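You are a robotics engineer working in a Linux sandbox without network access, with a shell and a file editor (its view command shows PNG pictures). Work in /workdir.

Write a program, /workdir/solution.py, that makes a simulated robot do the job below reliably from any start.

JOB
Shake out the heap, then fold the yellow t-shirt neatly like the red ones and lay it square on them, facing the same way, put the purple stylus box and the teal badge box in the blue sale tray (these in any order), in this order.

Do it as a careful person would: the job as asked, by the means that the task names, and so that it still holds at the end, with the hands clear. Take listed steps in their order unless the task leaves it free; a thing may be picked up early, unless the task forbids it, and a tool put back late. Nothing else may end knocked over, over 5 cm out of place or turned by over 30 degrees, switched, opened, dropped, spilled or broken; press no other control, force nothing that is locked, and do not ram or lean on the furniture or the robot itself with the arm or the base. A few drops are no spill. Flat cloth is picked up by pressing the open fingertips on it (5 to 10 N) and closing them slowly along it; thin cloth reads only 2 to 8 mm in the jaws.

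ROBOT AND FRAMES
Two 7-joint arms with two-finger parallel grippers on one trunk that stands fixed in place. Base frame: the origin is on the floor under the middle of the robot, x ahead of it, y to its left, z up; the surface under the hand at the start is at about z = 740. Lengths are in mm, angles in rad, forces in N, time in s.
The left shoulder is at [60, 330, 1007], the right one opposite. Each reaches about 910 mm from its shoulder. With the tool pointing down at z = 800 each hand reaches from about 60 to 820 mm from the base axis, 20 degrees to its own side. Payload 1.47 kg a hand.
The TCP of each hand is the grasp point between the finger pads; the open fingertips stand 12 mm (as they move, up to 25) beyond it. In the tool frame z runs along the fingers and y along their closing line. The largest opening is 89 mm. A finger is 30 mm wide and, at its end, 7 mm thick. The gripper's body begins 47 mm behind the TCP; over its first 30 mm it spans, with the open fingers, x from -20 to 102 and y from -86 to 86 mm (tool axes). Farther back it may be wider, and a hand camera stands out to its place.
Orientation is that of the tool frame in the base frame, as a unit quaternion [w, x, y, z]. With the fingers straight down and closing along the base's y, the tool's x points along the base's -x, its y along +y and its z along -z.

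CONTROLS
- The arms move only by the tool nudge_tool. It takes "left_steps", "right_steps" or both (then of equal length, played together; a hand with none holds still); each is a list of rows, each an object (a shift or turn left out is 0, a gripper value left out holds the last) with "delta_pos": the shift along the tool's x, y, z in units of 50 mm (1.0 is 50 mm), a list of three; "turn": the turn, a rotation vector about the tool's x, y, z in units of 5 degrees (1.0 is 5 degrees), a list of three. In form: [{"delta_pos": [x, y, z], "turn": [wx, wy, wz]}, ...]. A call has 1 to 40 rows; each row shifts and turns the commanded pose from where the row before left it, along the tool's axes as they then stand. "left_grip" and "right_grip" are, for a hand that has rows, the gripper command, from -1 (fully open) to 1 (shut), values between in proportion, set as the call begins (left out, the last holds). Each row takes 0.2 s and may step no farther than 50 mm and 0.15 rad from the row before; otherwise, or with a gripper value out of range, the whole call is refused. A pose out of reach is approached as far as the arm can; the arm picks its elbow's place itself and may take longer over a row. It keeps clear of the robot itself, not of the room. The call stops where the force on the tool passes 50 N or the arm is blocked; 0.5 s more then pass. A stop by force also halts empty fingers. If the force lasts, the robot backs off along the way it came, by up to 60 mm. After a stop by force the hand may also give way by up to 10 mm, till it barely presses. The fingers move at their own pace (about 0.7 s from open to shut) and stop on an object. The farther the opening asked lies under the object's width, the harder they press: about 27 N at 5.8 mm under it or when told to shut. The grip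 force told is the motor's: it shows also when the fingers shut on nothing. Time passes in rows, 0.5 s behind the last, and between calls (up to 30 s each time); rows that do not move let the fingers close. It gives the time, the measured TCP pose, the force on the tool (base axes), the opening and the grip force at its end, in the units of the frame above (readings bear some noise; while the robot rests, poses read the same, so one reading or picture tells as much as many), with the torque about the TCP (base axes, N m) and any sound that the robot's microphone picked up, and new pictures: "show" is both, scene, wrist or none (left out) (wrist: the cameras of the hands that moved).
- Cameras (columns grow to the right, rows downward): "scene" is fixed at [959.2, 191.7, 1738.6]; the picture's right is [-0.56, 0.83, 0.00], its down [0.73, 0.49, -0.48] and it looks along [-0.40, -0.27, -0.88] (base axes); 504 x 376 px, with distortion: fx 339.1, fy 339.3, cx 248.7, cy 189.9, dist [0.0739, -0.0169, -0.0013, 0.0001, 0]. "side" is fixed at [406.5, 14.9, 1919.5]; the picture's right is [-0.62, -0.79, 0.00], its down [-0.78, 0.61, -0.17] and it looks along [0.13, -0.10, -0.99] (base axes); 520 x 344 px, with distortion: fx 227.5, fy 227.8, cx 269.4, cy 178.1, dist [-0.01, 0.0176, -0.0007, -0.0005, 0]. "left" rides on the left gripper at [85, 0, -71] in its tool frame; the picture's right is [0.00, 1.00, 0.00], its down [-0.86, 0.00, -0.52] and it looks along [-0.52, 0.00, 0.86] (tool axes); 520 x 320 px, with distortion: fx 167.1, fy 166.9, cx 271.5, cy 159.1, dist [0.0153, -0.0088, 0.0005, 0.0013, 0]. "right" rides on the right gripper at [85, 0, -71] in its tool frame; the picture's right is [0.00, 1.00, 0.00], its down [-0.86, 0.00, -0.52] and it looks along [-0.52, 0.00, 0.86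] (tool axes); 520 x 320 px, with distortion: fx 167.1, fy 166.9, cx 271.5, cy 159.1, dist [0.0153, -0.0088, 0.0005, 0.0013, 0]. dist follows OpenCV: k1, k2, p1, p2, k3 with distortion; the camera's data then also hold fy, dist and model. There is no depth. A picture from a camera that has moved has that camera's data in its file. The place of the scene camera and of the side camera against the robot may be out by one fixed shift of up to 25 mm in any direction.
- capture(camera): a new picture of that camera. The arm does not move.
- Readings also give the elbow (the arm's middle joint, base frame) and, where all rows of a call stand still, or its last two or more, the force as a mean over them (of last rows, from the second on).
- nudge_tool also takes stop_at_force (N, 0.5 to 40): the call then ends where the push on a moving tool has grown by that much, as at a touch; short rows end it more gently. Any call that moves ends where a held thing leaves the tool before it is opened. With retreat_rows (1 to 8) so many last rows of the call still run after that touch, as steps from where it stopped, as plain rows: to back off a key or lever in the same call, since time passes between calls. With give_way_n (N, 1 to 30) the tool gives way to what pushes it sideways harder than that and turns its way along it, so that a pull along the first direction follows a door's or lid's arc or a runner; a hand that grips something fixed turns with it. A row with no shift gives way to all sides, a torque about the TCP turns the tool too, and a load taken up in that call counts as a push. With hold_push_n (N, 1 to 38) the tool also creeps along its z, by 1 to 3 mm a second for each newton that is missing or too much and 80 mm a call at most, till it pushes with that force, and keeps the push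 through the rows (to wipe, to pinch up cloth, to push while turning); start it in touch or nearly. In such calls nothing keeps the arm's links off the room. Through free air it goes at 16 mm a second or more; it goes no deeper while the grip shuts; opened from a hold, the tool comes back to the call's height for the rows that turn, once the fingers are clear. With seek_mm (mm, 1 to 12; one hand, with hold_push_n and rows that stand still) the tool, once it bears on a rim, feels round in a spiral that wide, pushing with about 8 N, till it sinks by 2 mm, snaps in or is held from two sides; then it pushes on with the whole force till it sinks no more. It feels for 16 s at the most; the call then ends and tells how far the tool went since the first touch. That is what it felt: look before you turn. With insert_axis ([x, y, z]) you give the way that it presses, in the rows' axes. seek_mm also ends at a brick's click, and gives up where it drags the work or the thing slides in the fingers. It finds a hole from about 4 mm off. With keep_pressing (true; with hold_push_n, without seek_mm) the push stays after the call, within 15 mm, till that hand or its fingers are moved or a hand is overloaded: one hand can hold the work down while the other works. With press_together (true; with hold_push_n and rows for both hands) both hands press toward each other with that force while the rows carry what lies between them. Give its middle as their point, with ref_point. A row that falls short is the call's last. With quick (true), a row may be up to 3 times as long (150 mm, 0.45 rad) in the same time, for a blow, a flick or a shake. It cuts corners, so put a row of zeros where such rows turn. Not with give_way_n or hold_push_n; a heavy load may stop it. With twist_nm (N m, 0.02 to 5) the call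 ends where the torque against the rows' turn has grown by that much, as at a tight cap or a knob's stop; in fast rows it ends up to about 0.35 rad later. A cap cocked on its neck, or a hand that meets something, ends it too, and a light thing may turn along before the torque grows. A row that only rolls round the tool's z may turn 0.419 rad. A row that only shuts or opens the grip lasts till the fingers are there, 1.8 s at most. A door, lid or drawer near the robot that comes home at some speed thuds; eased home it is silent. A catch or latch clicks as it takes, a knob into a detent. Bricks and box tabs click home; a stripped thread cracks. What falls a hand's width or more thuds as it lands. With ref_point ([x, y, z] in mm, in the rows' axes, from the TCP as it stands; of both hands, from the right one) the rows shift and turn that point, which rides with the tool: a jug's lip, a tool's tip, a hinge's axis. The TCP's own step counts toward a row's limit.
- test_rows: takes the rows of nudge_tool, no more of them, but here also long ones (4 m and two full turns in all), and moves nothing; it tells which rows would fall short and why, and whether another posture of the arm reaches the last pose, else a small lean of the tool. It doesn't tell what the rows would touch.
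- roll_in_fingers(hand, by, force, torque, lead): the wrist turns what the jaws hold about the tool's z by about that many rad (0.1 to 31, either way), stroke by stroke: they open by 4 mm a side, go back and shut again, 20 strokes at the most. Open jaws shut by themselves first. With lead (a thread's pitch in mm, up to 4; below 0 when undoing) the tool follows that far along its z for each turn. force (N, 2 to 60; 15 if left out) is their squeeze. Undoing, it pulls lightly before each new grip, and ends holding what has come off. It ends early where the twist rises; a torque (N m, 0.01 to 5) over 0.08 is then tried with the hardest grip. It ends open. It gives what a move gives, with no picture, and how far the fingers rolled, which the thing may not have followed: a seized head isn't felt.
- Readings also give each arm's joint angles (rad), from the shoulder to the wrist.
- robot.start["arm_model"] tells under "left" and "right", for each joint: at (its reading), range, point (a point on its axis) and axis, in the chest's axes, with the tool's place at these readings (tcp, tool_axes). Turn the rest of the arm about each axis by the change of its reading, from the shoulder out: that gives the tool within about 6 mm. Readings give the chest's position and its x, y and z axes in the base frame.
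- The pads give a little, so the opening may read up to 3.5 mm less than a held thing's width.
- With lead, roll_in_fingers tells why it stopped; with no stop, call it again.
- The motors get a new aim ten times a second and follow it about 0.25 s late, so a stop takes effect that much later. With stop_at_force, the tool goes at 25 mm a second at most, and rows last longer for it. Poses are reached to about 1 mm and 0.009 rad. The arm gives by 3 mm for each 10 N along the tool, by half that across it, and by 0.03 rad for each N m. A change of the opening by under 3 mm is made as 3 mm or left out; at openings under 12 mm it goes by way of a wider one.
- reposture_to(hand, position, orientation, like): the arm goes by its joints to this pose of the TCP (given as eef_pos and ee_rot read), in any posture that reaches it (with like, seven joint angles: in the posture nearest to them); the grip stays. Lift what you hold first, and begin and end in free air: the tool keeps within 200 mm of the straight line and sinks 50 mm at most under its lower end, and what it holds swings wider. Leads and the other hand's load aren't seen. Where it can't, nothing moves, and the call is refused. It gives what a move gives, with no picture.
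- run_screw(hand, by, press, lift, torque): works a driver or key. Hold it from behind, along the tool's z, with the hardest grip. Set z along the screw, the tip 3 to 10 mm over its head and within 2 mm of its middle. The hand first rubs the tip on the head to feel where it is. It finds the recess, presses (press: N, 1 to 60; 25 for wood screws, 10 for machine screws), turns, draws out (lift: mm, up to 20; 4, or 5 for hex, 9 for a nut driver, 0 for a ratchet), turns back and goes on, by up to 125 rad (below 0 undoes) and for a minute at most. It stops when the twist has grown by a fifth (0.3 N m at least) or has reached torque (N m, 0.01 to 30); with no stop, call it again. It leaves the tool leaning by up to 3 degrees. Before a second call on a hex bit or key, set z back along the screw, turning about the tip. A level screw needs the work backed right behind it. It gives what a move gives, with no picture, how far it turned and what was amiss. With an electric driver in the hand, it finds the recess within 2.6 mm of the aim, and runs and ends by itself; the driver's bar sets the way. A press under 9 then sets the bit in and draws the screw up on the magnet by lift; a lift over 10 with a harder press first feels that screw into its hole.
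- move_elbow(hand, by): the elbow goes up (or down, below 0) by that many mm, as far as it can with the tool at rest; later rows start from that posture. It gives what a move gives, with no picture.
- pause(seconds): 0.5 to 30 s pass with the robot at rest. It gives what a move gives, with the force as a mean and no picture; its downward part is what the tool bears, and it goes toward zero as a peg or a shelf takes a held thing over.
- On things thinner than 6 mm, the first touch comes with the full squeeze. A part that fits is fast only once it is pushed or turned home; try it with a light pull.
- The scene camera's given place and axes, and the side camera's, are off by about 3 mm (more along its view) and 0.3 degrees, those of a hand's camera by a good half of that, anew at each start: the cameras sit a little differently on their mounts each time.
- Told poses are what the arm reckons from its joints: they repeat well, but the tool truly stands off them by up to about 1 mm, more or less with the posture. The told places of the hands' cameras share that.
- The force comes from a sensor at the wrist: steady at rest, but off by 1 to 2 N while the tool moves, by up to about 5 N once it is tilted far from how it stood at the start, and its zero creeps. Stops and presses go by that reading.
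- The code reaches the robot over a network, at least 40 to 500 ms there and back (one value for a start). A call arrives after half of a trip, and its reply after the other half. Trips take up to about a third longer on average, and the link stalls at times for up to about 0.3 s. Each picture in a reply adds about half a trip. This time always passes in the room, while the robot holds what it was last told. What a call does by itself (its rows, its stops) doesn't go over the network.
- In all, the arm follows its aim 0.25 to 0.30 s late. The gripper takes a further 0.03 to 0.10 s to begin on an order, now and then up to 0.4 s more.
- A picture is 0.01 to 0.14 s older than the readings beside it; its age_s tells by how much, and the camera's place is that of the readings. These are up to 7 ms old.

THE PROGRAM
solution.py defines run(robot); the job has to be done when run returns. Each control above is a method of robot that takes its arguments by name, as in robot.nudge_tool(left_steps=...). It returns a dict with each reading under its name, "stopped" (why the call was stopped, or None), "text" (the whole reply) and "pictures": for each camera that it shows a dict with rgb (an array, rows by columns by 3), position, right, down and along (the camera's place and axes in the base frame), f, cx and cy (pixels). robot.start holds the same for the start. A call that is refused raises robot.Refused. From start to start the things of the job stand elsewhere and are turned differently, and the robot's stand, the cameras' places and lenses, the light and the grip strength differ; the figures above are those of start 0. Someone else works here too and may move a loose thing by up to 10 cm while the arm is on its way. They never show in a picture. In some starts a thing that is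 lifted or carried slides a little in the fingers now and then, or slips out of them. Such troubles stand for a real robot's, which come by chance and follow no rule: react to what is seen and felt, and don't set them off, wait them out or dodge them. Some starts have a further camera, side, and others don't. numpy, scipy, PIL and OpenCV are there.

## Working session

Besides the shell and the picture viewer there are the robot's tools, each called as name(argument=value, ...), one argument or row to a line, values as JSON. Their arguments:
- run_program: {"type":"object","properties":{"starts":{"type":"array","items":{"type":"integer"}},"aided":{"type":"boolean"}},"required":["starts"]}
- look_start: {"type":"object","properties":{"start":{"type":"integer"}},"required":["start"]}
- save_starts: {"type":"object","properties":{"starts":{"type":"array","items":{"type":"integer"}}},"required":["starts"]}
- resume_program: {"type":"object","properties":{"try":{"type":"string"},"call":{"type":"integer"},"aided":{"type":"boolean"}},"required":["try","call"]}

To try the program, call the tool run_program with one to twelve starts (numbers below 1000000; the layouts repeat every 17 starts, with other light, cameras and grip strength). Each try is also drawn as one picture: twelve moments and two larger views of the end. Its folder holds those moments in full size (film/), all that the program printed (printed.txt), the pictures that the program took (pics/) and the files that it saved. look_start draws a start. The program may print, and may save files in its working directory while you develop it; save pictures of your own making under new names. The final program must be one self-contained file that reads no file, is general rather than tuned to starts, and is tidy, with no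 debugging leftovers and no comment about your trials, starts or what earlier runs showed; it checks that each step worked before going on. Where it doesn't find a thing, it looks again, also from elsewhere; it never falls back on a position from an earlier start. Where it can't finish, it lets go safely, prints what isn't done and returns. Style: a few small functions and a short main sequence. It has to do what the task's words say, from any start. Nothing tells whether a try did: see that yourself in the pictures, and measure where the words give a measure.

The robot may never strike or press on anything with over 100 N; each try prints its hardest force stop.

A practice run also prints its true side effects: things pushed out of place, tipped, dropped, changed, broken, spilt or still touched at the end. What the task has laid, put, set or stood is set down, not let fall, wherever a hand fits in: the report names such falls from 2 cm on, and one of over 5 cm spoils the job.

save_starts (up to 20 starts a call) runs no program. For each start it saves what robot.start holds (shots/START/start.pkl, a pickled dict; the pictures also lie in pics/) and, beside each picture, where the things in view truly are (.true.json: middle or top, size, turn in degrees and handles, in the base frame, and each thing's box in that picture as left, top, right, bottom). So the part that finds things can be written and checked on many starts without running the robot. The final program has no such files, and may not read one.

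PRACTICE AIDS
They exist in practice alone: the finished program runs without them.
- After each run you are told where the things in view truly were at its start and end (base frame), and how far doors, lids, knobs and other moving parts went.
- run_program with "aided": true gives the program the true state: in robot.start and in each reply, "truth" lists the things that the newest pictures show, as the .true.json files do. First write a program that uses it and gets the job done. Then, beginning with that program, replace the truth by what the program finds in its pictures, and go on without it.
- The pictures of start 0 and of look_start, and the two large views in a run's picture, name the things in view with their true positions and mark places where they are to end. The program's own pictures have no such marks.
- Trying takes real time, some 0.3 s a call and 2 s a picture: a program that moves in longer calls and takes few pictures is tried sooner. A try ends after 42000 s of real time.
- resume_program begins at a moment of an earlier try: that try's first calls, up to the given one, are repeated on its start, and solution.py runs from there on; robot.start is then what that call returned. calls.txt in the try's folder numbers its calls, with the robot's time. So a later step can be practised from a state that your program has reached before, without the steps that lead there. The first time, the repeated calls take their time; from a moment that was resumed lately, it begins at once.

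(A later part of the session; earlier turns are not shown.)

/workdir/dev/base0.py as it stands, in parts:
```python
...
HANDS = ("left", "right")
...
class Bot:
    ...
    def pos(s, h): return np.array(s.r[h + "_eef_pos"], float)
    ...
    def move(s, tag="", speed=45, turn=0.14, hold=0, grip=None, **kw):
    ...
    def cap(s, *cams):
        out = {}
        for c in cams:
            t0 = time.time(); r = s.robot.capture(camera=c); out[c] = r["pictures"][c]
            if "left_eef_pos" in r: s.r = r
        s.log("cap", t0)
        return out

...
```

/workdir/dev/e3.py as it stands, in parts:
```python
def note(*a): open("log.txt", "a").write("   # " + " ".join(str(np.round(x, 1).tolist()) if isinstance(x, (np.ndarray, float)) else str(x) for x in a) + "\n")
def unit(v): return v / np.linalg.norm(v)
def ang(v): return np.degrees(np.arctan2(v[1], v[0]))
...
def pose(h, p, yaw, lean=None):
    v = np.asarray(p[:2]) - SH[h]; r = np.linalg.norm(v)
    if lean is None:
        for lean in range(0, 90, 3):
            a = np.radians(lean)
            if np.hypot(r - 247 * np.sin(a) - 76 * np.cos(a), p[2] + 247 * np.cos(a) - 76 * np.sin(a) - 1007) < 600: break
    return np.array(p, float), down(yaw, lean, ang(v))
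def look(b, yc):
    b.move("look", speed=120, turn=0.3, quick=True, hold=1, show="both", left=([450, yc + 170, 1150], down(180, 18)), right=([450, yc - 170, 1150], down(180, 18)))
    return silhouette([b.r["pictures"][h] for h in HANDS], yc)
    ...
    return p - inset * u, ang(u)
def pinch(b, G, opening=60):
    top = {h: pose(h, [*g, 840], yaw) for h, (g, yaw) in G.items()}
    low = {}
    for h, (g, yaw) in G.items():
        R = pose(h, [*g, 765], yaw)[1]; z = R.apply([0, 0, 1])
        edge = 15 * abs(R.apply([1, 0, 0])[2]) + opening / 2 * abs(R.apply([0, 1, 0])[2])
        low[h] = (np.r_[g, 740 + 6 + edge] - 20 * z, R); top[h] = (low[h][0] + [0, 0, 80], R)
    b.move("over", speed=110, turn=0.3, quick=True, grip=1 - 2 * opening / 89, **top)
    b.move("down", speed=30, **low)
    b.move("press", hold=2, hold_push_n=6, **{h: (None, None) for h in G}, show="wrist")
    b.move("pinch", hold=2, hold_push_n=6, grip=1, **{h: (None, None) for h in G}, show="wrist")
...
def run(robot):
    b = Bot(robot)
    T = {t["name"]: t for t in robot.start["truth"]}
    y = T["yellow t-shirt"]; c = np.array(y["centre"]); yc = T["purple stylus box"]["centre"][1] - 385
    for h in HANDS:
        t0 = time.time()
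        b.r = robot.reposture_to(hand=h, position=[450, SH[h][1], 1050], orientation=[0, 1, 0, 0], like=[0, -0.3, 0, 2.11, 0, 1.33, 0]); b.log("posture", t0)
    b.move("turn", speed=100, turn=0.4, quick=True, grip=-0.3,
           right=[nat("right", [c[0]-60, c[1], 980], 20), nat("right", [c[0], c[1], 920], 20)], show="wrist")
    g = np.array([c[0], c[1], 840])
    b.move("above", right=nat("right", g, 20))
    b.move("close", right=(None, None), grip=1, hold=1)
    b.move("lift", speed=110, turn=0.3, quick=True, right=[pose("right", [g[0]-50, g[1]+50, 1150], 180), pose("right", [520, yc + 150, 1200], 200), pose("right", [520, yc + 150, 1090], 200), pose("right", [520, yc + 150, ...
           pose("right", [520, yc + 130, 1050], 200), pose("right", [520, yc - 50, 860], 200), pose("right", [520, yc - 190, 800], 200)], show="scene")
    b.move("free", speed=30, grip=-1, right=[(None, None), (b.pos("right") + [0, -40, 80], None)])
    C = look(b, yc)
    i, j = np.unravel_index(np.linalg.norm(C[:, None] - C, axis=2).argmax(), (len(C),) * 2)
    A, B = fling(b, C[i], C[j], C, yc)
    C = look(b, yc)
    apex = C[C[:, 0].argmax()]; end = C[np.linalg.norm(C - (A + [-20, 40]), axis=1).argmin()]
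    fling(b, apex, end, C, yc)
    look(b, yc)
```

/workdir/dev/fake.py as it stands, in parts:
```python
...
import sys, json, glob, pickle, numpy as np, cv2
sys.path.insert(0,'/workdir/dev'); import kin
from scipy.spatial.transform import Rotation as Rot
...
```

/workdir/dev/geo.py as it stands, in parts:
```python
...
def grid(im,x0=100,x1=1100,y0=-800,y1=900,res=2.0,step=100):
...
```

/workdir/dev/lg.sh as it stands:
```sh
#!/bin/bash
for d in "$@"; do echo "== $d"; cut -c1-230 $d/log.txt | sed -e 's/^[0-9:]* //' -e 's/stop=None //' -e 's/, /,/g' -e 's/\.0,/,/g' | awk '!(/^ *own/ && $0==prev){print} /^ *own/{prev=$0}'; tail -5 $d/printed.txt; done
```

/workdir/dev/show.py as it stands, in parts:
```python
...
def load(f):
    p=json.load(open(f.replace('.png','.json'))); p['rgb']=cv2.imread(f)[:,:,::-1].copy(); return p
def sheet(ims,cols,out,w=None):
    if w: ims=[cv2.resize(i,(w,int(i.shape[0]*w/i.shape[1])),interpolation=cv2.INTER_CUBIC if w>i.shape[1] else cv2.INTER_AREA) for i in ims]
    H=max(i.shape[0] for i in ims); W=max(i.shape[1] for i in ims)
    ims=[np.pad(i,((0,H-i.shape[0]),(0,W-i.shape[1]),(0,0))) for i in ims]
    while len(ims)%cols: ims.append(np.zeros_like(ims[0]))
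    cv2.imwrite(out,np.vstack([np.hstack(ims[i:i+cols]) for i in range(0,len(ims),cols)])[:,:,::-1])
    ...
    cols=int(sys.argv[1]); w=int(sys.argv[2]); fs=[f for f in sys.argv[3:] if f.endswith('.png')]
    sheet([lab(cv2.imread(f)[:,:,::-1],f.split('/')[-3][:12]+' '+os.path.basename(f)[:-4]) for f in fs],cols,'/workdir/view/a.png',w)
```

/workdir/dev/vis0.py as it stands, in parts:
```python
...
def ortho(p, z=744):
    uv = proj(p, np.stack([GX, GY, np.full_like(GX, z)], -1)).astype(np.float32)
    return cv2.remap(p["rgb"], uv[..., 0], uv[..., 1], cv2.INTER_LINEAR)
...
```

```bash
cd /workdir; cat > dev/looks.py <<'E'
import sys; sys.path.insert(0,'/workdir/dev'); from show import *
ims=[]
for d in sys.argv[1:]:
    for f in sorted(glob.glob(d+'/pics/*_left.png')):
        p=load(f)
        if p['position'][2]>1200 and p['along'][2]<-0.9 and '000_' not in f and os.path.exists(f.replace('left','right')):
            q=load(f.replace('left','right')); yc=(p['position'][1]+q['position'][1])/2
            k=dict(z=744,x0=200,x1=850,y0=yc-350,y1=yc+350,res=1.25)
            a,b=ortho(p,**k),ortho(q,**k); n=a.shape[1]//2; a[:,n:]=b[:,n:]; k.pop('z')
            ims.append(lab(grid(a,**k),'      '+d[-10:]+f[-13:-9]))
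sheet(ims,3,'/workdir/view/a.png')
E
python3 dev/looks.py runs/004*
```

```text
(no output)
```

View /workdir/view/a.png

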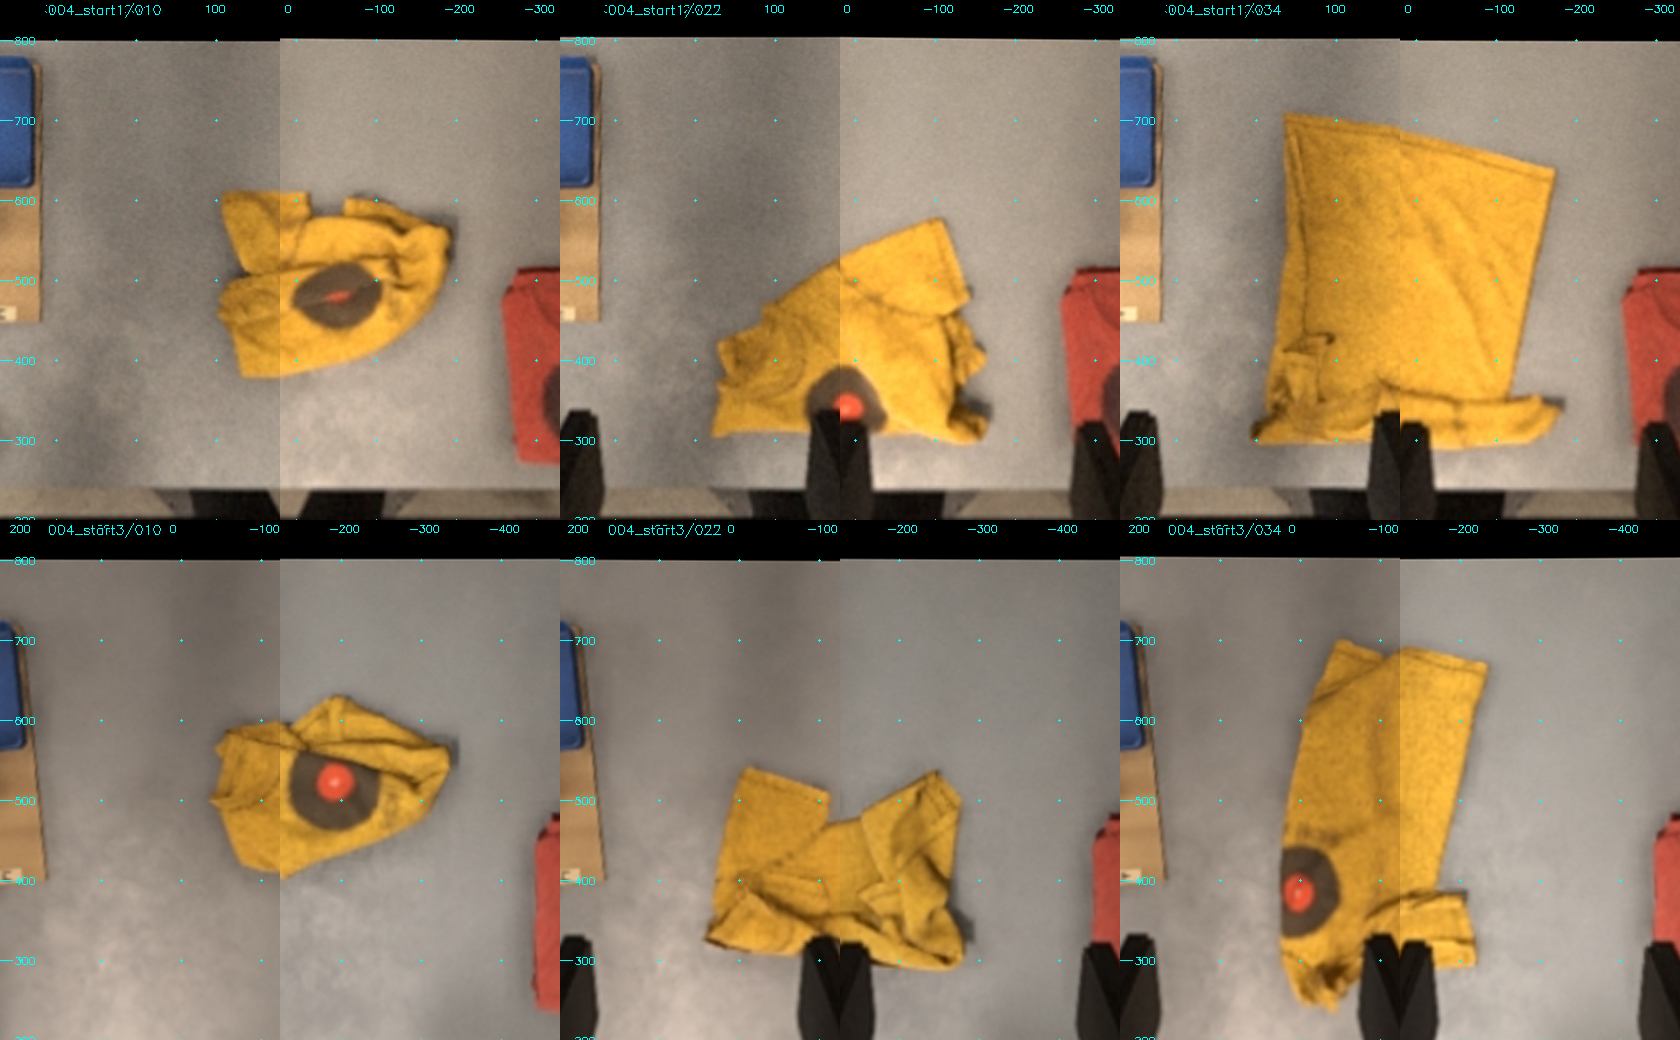

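```bash
cd /workdir; cat > dev/t2.py <<'E'
import sys; sys.path.insert(0,'/workdir/dev'); from show import *
ims=[]
for f,z,k in (('runs/004_start1/pics/034_left.png',744,dict(x0=270,x1=730,y0=-220,y1=240)),('runs/004_start1/pics/000_scene.png',744,None),('shots/13/pics/000_scene.png',781,dict(x0=300,x1=640,y0=-490,y1=-150)),('runs/003_start5/pics/015_right.png',781,dict(x0=230,x1=570,y0=-540,y1=-200))):
    if k is None: continue
    p=load(f); r=(k['x1']-k['x0'])/560
    ims.append(grid(ortho(p,z,res=r,**k),res=r,step=50,**k)[:560,:560])
sheet(ims,3,'view/a.png')
E
python3 dev/t2.py
```

```text
(no output)
```

View /workdir/view/a.png

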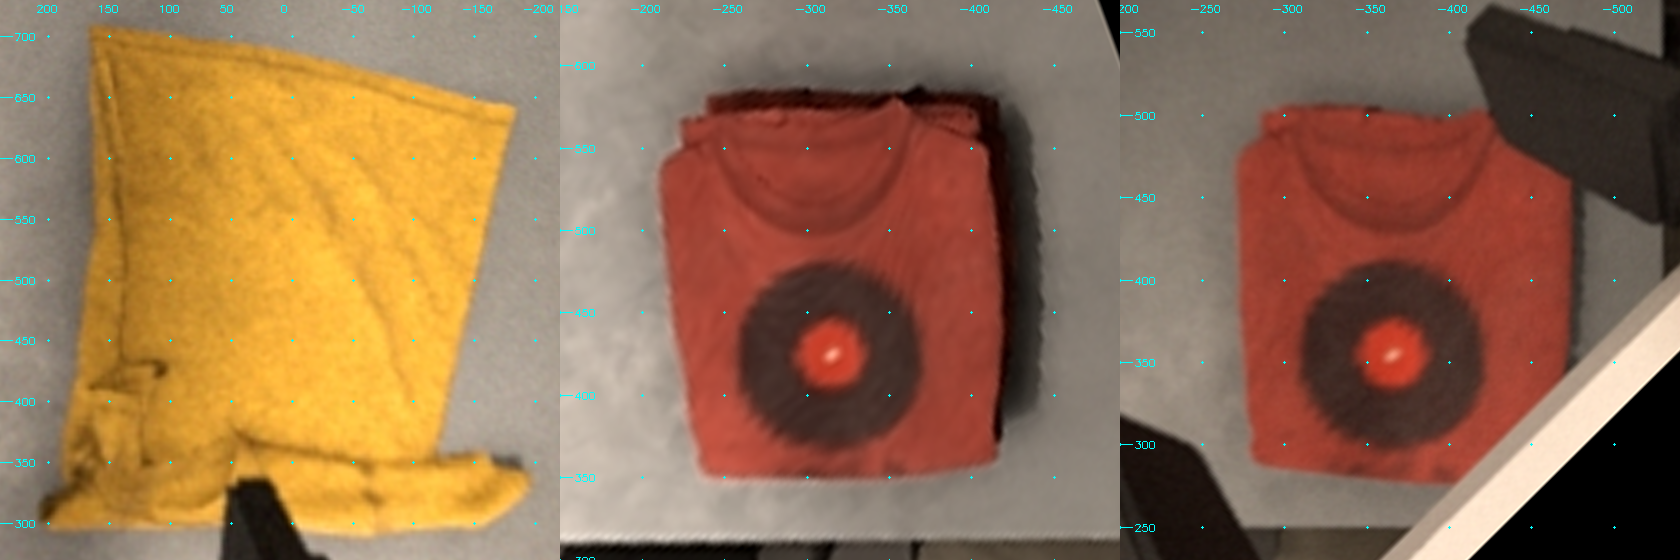

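```bash
cd /workdir; python3 - <<'E'
s=open('dev/e3.py').read()
open('dev/lib3.py','w').write(s[:s.index('def pinch')])
E
cat > dev/e4.py <<'E'
S = {"left": 1, "right": -1}
def pinch(b, G, opening=45, depth=0.0):
    low = {}; top = {}
    for h, (g, yaw) in G.items():
        R = pose(h, [*g, 765], yaw)[1]; z = R.apply([0, 0, 1])
        edge = 15 * abs(R.apply([1, 0, 0])[2]) + opening / 2 * abs(R.apply([0, 1, 0])[2])
        low[h] = (np.r_[g, 740 - depth + edge] - 23.5 * z, R); top[h] = (low[h][0] + [0, 0, 30], R)
    b.move("over", speed=110, turn=0.3, quick=True, grip=1 - 2 * opening / 89, **{h: [(top[h][0] + [0, 0, 50], top[h][1]), top[h]] for h in G})
    b.move("down", speed=20, **low)
    b.move("pinch", grip=1, **{h: (None, None) for h in G}, show="wrist")
def run(robot):
    b = Bot(robot); yc = 20
    A, B = np.array([707., 165]), np.array([637., -177]); v = unit(A - B); u = np.array([v[1], -v[0]])
    G = {"left": (A - 16 * u - 16 * v, 180 - 11 + 45), "right": (B - 16 * u + 16 * v, 180 - 11 - 45)}
    pinch(b, G); D = 330
    at = lambda h, x, z, lean=None: pose(h, [x, yc + S[h] * D / 2, z], 180 + 45 * S[h], lean)
    b.move("lift", speed=100, turn=0.25, quick=True, **{h: [pose(h, [*G[h][0], 860], G[h][1]), at(h, 500, 1280)] for h in HANDS}, show="scene")
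    b.move("shake", speed=149, turn=0.4, quick=True, **{h: [at(h, 450, 1280), at(h, 720, 1280), at(h, 700, 1130), at(h, 620, 1000), at(h, 520, 900), at(h, 420, 820), at(h, 360, 790), at(h, 300, 780)] for h in HANDS}, show="scene")
    b.move("free", speed=25, grip=-0.3, **{h: [(None, None), (b.pos(h) + [-20, S[h] * 20, 50], None)] for h in HANDS})
    C = look(b, yc); b.cap("side")
    n = np.array(b.shirt["neck"][:2]); H = np.array(b.shirt["own_corners"])[:2, :2]; u = unit(n - H.mean(0)); v = np.array([-u[1], u[0]])
    G = {}
    for h in HANDS:
        c = C[np.abs((C - n) @ v - S[h] * 105) < 3]; e = c[(c @ u).argmax()]
        G[h] = (e - 12 * u, 180 + ang(u) + 90 * S[h] * -1)
    note(G)
    pinch(b, G); D = np.linalg.norm(G["left"][0] - G["right"][0]) + 5
    at = lambda h, x, z, lean=None: pose(h, [x, yc + S[h] * D / 2, z], 180 - 90 * S[h], lean)
    b.move("lift", speed=100, turn=0.25, quick=True, **{h: [pose(h, [*G[h][0], 860], G[h][1]), at(h, 500, 1260)] for h in HANDS}, show="scene")
    b.move("shake", speed=149, turn=0.4, quick=True, **{h: [at(h, 450, 1260), at(h, 700, 1260), at(h, 700, 1130), at(h, 620, 1000), at(h, 520, 900), at(h, 420, 820), at(h, 360, 790), at(h, 310, 775)] for h in HANDS}, show="scene")
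    b.move("free", speed=25, grip=-0.3, **{h: [(None, None), (b.pos(h) + [-20, 0, 50], None)] for h in HANDS})
    C = look(b, yc); b.cap("side")
E
cat dev/base0.py dev/vis0.py dev/lib3.py dev/e4.py > solution.py; tail -2 runs/004_start1/calls.txt
```

```text
27 74.0 s nudge_tool
28 76.2 s nudge_tool
```

resume_program(
  try="runs/004_start1",
  call=28,
  aided=true,
)

```text
start 1: the program ran to its end; ended at 112 s after 16 calls; force stops 0; side effects: none; picture: runs/005_start1/film.png
truly, at the start (base frame, mm): yellow t-shirt middle [751.0, -399.0, 775.0], its own corners (two of the hem, then the upper outer ends) [[671.0, -405.0, 742.0], [744.0, -377.0, 741.0], [780.0, -494.0, 741.0], [682.0, -334.0, 743.0]], the middle of its top edge [850.0, -439.0, 742.0], 17% lying open; purple stylus box middle [565.0, 405.0, 761.0], turned -87.0 degrees; sale tray top [685.0, 405.0, 753.0], turned -90.0 degrees; teal badge box middle [307.0, 415.0, 754.0], turned 68.0 degrees; folded red t-shirt middle [395.0, -360.0, 771.0], turned -88.0 degrees; folded red t-shirt middle [405.0, -367.0, 750.0], turned -91.0 degrees
truly, at the end (base frame, mm): yellow t-shirt middle [416.0, 22.0, 748.0], its own corners (two of the hem, then the upper outer ends) [[501.0, 195.0, 746.0], [588.0, -143.0, 742.0], [429.0, -161.0, 757.0], [318.0, 148.0, 759.0]], the middle of its top edge [372.0, 19.0, 746.0], 59% lying open; purple stylus box middle [565.0, 405.0, 761.0], turned -87.0 degrees; sale tray top [685.0, 405.0, 753.0], turned -90.0 degrees; teal badge box middle [307.0, 415.0, 754.0], turned 68.0 degrees; folded red t-shirt middle [395.0, -360.0, 771.0], turned -88.0 degrees
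```

```bash
cd /workdir; head -1 runs/005*/log.txt | cut -c1-10; dev/lg.sh runs/005*; python3 dev/looks.py runs/005*
```

```text
11:45:35 [
== runs/005_start1
[over] t=78.2 real=4 L[688,152,793] F[0.2,0,-0.1] w44.8 R[625,-156,793] F[0.1,-0.3,0.2] w45.1
     own [[706,169,746],[637,-175,742],[345,-181,760],[397,128,769]] neck [354,101,751.0] open 0.69
[down] t=79.5 real=13 L[688,152,766] F[0.1,-0.4,2.8] w45.1 R[627,-158,766] F[-0.1,-0.6,3.9] w45.1
     own [[705,167,750],[638,-176,742],[345,-181,760],[397,128,769]] neck [354,101,751.0] open 0.69
[pinch] t=85.2 real=140 L[688,150,767] F[0,-1.7,4.1] w3.5 R[627,-157,768] F[-0.5,0.5,6.0] w3.2
     own [[702,162,759],[637,-171,754],[358,-184,759],[401,126,769]] neck [359,99,751.0] open 0.65
[lift] t=87.4 real=46 L[500,184,1276] F[1,-2.2,-1.2] w3.5 R[501,-143,1277] F[2.1,2.3,-1.2] w3.2
     own [[514,198,1270],[516,-154,1265],[471,-130,868],[458,220,894]] neck [433,57,822.0] open 0.2
[shake] t=90.5 real=75 L[301,187,780] F[0,-3.4,0.0] w3.2 R[298,-147,781] F[0.2,3.2,0.1] w2.9
     own [[313,201,772],[310,-160,766],[654,-94,771],[626,183,756]] neck [543,50,742.0] open 0.66
[free] t=92.5 real=38 L[280,206,830] F[0.3,0,-0.2] w57.6 R[278,-167,830] F[0,0,-0.3] w57.6
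     own [[311,203,766],[300,-117,767],[650,-96,770],[626,183,754]] neck [543,51,742.0] open 0.66
[look] t=95.0 real=15 L[450,189,1149] F[0.6,0,-0.7] w57.6 R[452,-149,1150] F[1.8,0.9,-0.4] w57.6
[cap] t=95.0 real=2 L[450,189,1149] F[0.6,0,-0.7] w57.6 R[452,-149,1150] F[1.8,0.9,-0.4] w57.6
  # {'left': (array([598.00680197,159.59601859]),np.float64(91.92923366710792)),'right': (array([622.00680197,-48.40398141]),np.float64(271.92923366710795))}
[over] t=97.5 real=12 L[598,161,793] F[0.2,3,0.6] w45.4 R[622,-51,792] F[-0.1,-3.1,-0.4] w44.5
[down] t=99.2 real=38 L[600,162,769] F[-1.9,6.4,9.8] w44.8 R[624,-51,768] F[-0.4,-7.2,7.3] w45.1
     own [[312,204,766],[301,-118,767],[652,-94,769],[625,181,742]] neck [544,51,742.0] open 0.66
[pinch] t=101.0 real=58 L[601,161,770] F[-1,6.2,11.5] w7.0 R[625,-50,769] F[-0.5,-7.4,8.8] w4.5
     own [[328,200,769],[323,-126,767],[668,-78,761],[609,179,742]] neck [557,49,742.0] open 0.64
[lift] t=103.1 real=75 L[502,116,1255] F[-2.3,5.1,1.8] w6.1 R[498,-82,1252] F[4,-4.9,-2.3] w4.5
     own [[423,151,882],[430,-100,872],[529,-145,1223],[515,131,1225]] neck [517,12,1158.0] open 0.14
[shake] t=106.0 real=97 L[306,132,778] F[1.2,-1.1,3.2] w6.4 R[316,-86,778] F[0.7,0.5,3.7] w4.5
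     own [[501,195,746],[588,-143,742],[429,-160,758],[314,151,750]] neck [371,18,746.0] open 0.57
[free] t=108.9 real=64 L[285,133,826] F[0,0.2,-0.1] w57.3 R[296,-87,826] F[-0.2,-0.1,0.1] w57.6
     own [[501,195,746],[588,-143,742],[429,-161,757],[318,148,759]] neck [372,19,746.0] open 0.59
[look] t=111.1 real=6 L[451,191,1150] F[0.5,-0.2,-0.8] w57.3 R[452,-149,1150] F[1.6,0.5,-0.6] w57.6
[cap] t=111.1 real=2 L[451,191,1150] F[0.5,-0.2,-0.8] w57.3 R[452,-149,1150] F[1.6,0.5,-0.6] w57.6
```

View /workdir/view/a.png

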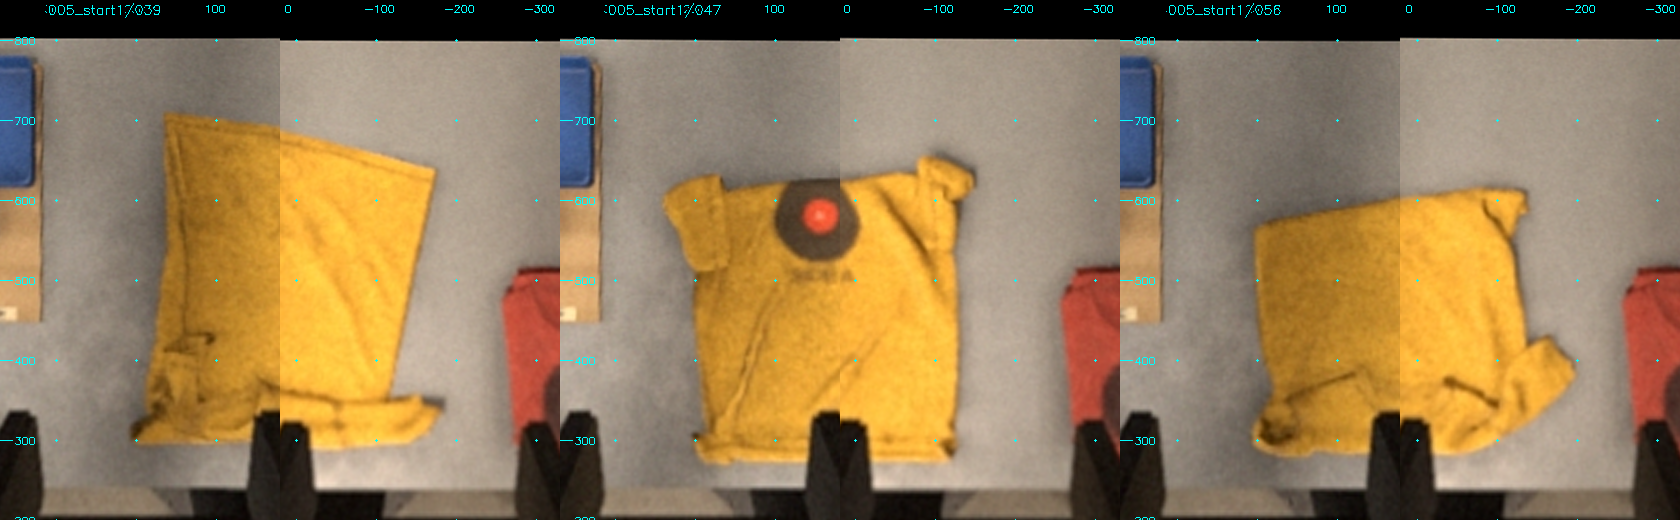

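```bash
mkdir -p /workdir/sim && cd /workdir/sim && cat > jit.py <<'E'
"""Tiny x86-64 compiler for a Python subset: int64 and float32x4 (scalars are splats)."""
import ast, ctypes, mmap, struct, numpy as np
IR=[0,1,2,6,7,8,9,10]  # rax rcx rdx rsi rdi r8 r9 r10 ; rbx = arena
class Jit:
    def __init__(s,size=400<<20):
        s.buf=mmap.mmap(-1,size); s.base=ctypes.addressof(ctypes.c_char.from_buffer(s.buf)); s.top=64
        s.arr={}; s.glob={}; s.fn={}; s.code=bytearray(); s.consts={}; s.K={}
    def alloc(s,n): a=s.top; s.top+=(n+15)//16*16; return a
    def array(s,name,n,t):
        a=s.alloc(n*(16 if t=='f' else 8)); s.arr[name]=(a,t)
        v=np.frombuffer(s.buf,np.float32,n*4,a).reshape(n,4) if t=='f' else np.frombuffer(s.buf,np.int64,n,a)
        setattr(s,name,v); return v
    def var(s,name,t):
        v=s.array(name,1,t); s.glob[name]=s.arr.pop(name); return v
    def const(s,v):
        v=tuple(v)
        if v not in s.consts: a=s.alloc(16); s.buf[a:a+16]=struct.pack('4f',*v); s.consts[v]=a
        return s.consts[v]
    def ins(s,op,reg,rm=None,mem=None,w=0,pre=b''):
        x=b=0
        if mem is None: b=rm>>3; tail=bytes([0xC0|(reg&7)<<3|rm&7])
        elif isinstance(mem,int): tail=bytes([0x80|(reg&7)<<3|3])+struct.pack('<i',mem)
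        else: d,i=mem; x=i>>3; tail=bytes([0x80|(reg&7)<<3|4,0xC0|(i&7)<<3|3])+struct.pack('<i',d)
        rex=0x40|w<<3|(reg>>3)<<2|x<<1|b
        s.code+=pre+(bytes([rex]) if rex!=0x40 else b'')+bytes(op)+tail
    def label(s): return {'at':None,'use':[]}
    def mark(s,l):
        l['at']=len(s.code)
        for u in l['use']: s.code[u-4:u]=struct.pack('<i',l['at']-u)
    def jump(s,l,op=(0xE9,)):
        s.code+=bytes(op)+b'\0\0\0\0'; u=len(s.code)
        if l['at'] is None: l['use'].append(u)
        else: s.code[u-4:u]=struct.pack('<i',l['at']-u)
    def look(s,n): return s.loc.get(n) or s.glob[n]
    def addr(s,e,i,f):
        a,t=s.arr[e.value.id]; assert s.ex(e.slice,i,f)=='i'
        if t=='f': s.ins([1],IR[i],IR[i],w=1)
        return (a,IR[i]),t
    def simple(s,e):
        if isinstance(e,ast.Constant) and isinstance(e.value,float): return s.const([e.value]*4)
        if isinstance(e,ast.Name) and e.id not in s.K: return s.look(e.id)[0]
    def ex(s,e,i,f):
        r=IR[i]
        if isinstance(e,ast.Name) and e.id in s.K: e=ast.Constant(s.K[e.id])
        if isinstance(e,ast.Constant):
            if isinstance(e.value,int): s.ins([0xC7],0,r,w=1); s.code+=struct.pack('<i',e.value); return 'i'
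            s.ins([15,0x28],f,mem=s.const([e.value]*4)); return 'f'
        if isinstance(e,ast.Tuple): s.ins([15,0x28],f,mem=s.const([ast.literal_eval(x) for x in e.elts]+[0.])); return 'f'
        if isinstance(e,(ast.Name,ast.Subscript)):
            m,t=s.look(e.id) if isinstance(e,ast.Name) else s.addr(e,i,f)
            s.ins([0x8B],r,mem=m,w=1) if t=='i' else s.ins([15,0x28],f,mem=m); return t
        if isinstance(e,ast.Attribute):
            s.ex(e.value,i,f); s.ins([15,0xC6],f,f); s.code.append(0x55*'xyzw'.index(e.attr)); return 'f'
        if isinstance(e,ast.UnaryOp):
            t=s.ex(e.operand,i,f); s.ins([0xF7],3,r,w=1) if t=='i' else s.ins([15,0x57],f,mem=s.const([-0.0,-0.0,-0.0,-0.0]) if 0 else s.neg); return t
        if isinstance(e,ast.BinOp):
            t=s.ex(e.left,i,f); m=s.simple(e.right)
            if m is None: assert s.ex(e.right,i+(t=='i'),f+(t=='f'))==t,ast.unparse(e)
            elif isinstance(e.right,ast.Name): assert s.look(e.right.id)[1]==t,ast.unparse(e)
            if t=='i': s.ins({ast.Add:[3],ast.Sub:[0x2B],ast.Mult:[15,0xAF]}[type(e.op)],r,IR[i+1],m,w=1)
            else: s.ins([15,{ast.Add:0x58,ast.Sub:0x5C,ast.Mult:0x59,ast.Div:0x5E}[type(e.op)]],f,f+1,m)
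            return t
        n=e.func.id; A=e.args
        if n in s.fn:
            assert i==0 and f==0
            for a,(m,t) in zip(A,s.fn[n][1]): assert s.ex(a,0,0)==t; s.store(m,t)
            s.jump(s.fn[n][0],(0xE8,)); return 'i'
        if n=='float':
            s.ex(A[0],i,f); s.ins([15,0x2A],f,r,w=1,pre=b'\xf3'); s.ins([15,0xC6],f,f); s.code.append(0); return 'f'
        for k,a in enumerate(A): assert s.ex(a,i,f+k)=='f',ast.unparse(e)
        if n=='int': s.ins([15,0x2C],r,f,w=1,pre=b'\xf3'); return 'i'
        if n=='sqrt': s.ins([15,0x51],f,f)
        elif n=='abs': s.ins([15,0x54],f,mem=s.absm)
        elif n in('min','max'): s.ins([15,0x5D if n=='min' else 0x5F],f,f+1)
        elif n=='dot': s.ins([15,0x3A,0x40],f,f+1,pre=b'\x66'); s.code.append(0x7F)
        elif n=='cross':
            for k in(0,1): s.ins([15,0x70],f+2+k,f+k,pre=b'\x66'); s.code.append(0xC9)
            s.ins([15,0x59],f,f+3); s.ins([15,0x59],f+1,f+2); s.ins([15,0x5C],f,f+1); s.ins([15,0xC6],f,f); s.code.append(0xC9)
        else: raise NameError(n)
        return 'f'
    def store(s,m,t): s.ins([0x89],0,mem=m,w=1) if t=='i' else s.ins([15,0x29],0,mem=m)
    def cond(s,e,l,want):
        if isinstance(e,ast.BoolOp):
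            if isinstance(e.op,ast.Or)==want:
                for v in e.values: s.cond(v,l,want)
            else:
                k=s.label()
                for v in e.values[:-1]: s.cond(v,k,not want)
                s.cond(e.values[-1],l,want); s.mark(k)
            return
        t=s.ex(e.left,0,0); assert s.ex(e.comparators[0],1,1)==t,ast.unparse(e)
        s.ins([0x3B],0,1,w=1) if t=='i' else s.ins([15,0x2E],0,1)
        c={ast.Eq:(4,4),ast.NotEq:(5,5),ast.Lt:(12,2),ast.GtE:(13,3),ast.LtE:(14,6),ast.Gt:(15,7)}[type(e.ops[0])][t=='f']
        s.jump(l,(15,0x80|c^(not want)))
    def st(s,b,loop=None):
        for e in b:
            if isinstance(e,ast.AugAssign): e=ast.Assign([e.target],ast.BinOp(e.target,e.op,e.value))
            if isinstance(e,ast.Assign):
                t=s.ex(e.value,0,0); g=e.targets[0]
                if isinstance(g,ast.Name):
                    if g.id not in s.loc and g.id not in s.glob: s.loc[g.id]=(s.alloc(16),t)
                    m,u=s.look(g.id)
                else: m,u=s.addr(g,1,1)
                assert t==u,ast.unparse(g); s.store(m,t)
            elif isinstance(e,ast.If):
                a=s.label(); s.cond(e.test,a,False); s.st(e.body,loop)
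                if e.orelse: z=s.label(); s.jump(z); s.mark(a); s.st(e.orelse,loop); s.mark(z)
                else: s.mark(a)
            elif isinstance(e,ast.For):
                A=e.iter.args; lo=A[0] if len(A)>1 else ast.Constant(0); end=ast.Name('_e%d'%len(s.code))
                s.st([ast.Assign([e.target],lo),ast.Assign([end],A[-1])]); a,c,z=s.label(),s.label(),s.label()
                s.mark(a); s.cond(ast.Compare(e.target,[ast.Lt()],[end]),z,False); s.st(e.body,(c,z)); s.mark(c)
                s.st([ast.AugAssign(e.target,ast.Add(),ast.Constant(1))]); s.jump(a); s.mark(z)
            elif isinstance(e,ast.Continue): s.jump(loop[0])
            elif isinstance(e,ast.Break): s.jump(loop[1])
            elif isinstance(e,ast.Return): s.code.append(0xC3)
            else: s.ex(e.value,0,0)
    def compile(s,src):
        s.neg=s.alloc(16); s.buf[s.neg:s.neg+16]=b'\0\0\0\x80'*4; s.absm=s.alloc(16); s.buf[s.absm:s.absm+16]=b'\xff\xff\xff\x7f'*4
        mx=s.alloc(16); s.buf[mx+4:mx+8]=struct.pack('<I',0x9FC0); entry={}
        for d in ast.parse(src).body:
            s.loc={a.arg:(s.alloc(16),'f' if a.annotation else 'i') for a in d.args.args}
            l=s.label(); s.mark(l); s.fn[d.name]=(l,list(s.loc.values())); s.st(d.body); s.code.append(0xC3)
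            entry[d.name]=len(s.code); s.code+=b'\x53\x48\xbb'+struct.pack('<Q',s.base)
            s.ins([15,0xAE],3,mem=mx); s.ins([15,0xAE],2,mem=mx+4); s.jump(l,(0xE8,)); s.ins([15,0xAE],2,mem=mx); s.code+=b'\x5b\xc3'
        s.exe=mmap.mmap(-1,len(s.code),prot=7); s.exe.write(bytes(s.code)); a=ctypes.addressof(ctypes.c_char.from_buffer(s.exe))
        for n,o in entry.items(): setattr(s,n,ctypes.CFUNCTYPE(None)(a+o))
if __name__=='__main__':
    import time
    j=Jit(); j.array('A',1000,'f'); j.array('I',10,'i'); j.var('n','i'); j.var('o','f')
    j.compile('''
def add(i,k:float):
    A[i]+=k*cross(A[i+1],(0.,0.,1.))
def t():
    add(0,2.0)
    for i in range(n):
        if i>3 and i<7 or i==9: I[0]+=i
        o+=sqrt(dot(A[1],A[1]))*abs(-A[1].y)
    I[1]=int(A[1].z*2.5); A[5]=float(n)
''')
    j.A[1,:3]=1,2,3; j.n[0]=10; j.t(); print(j.A[0],j.I[:2],j.o,j.A[5]); j.n[0]=10**8; t=time.time(); j.t(); print(time.time()-t)
E
python3 jit.py
```

```text
[ 4. -2.  0.  0.] [24  7] [[74.83315 74.83315 74.83315 74.83315]] [10. 10. 10. 10.]
0.3454594612121582
```

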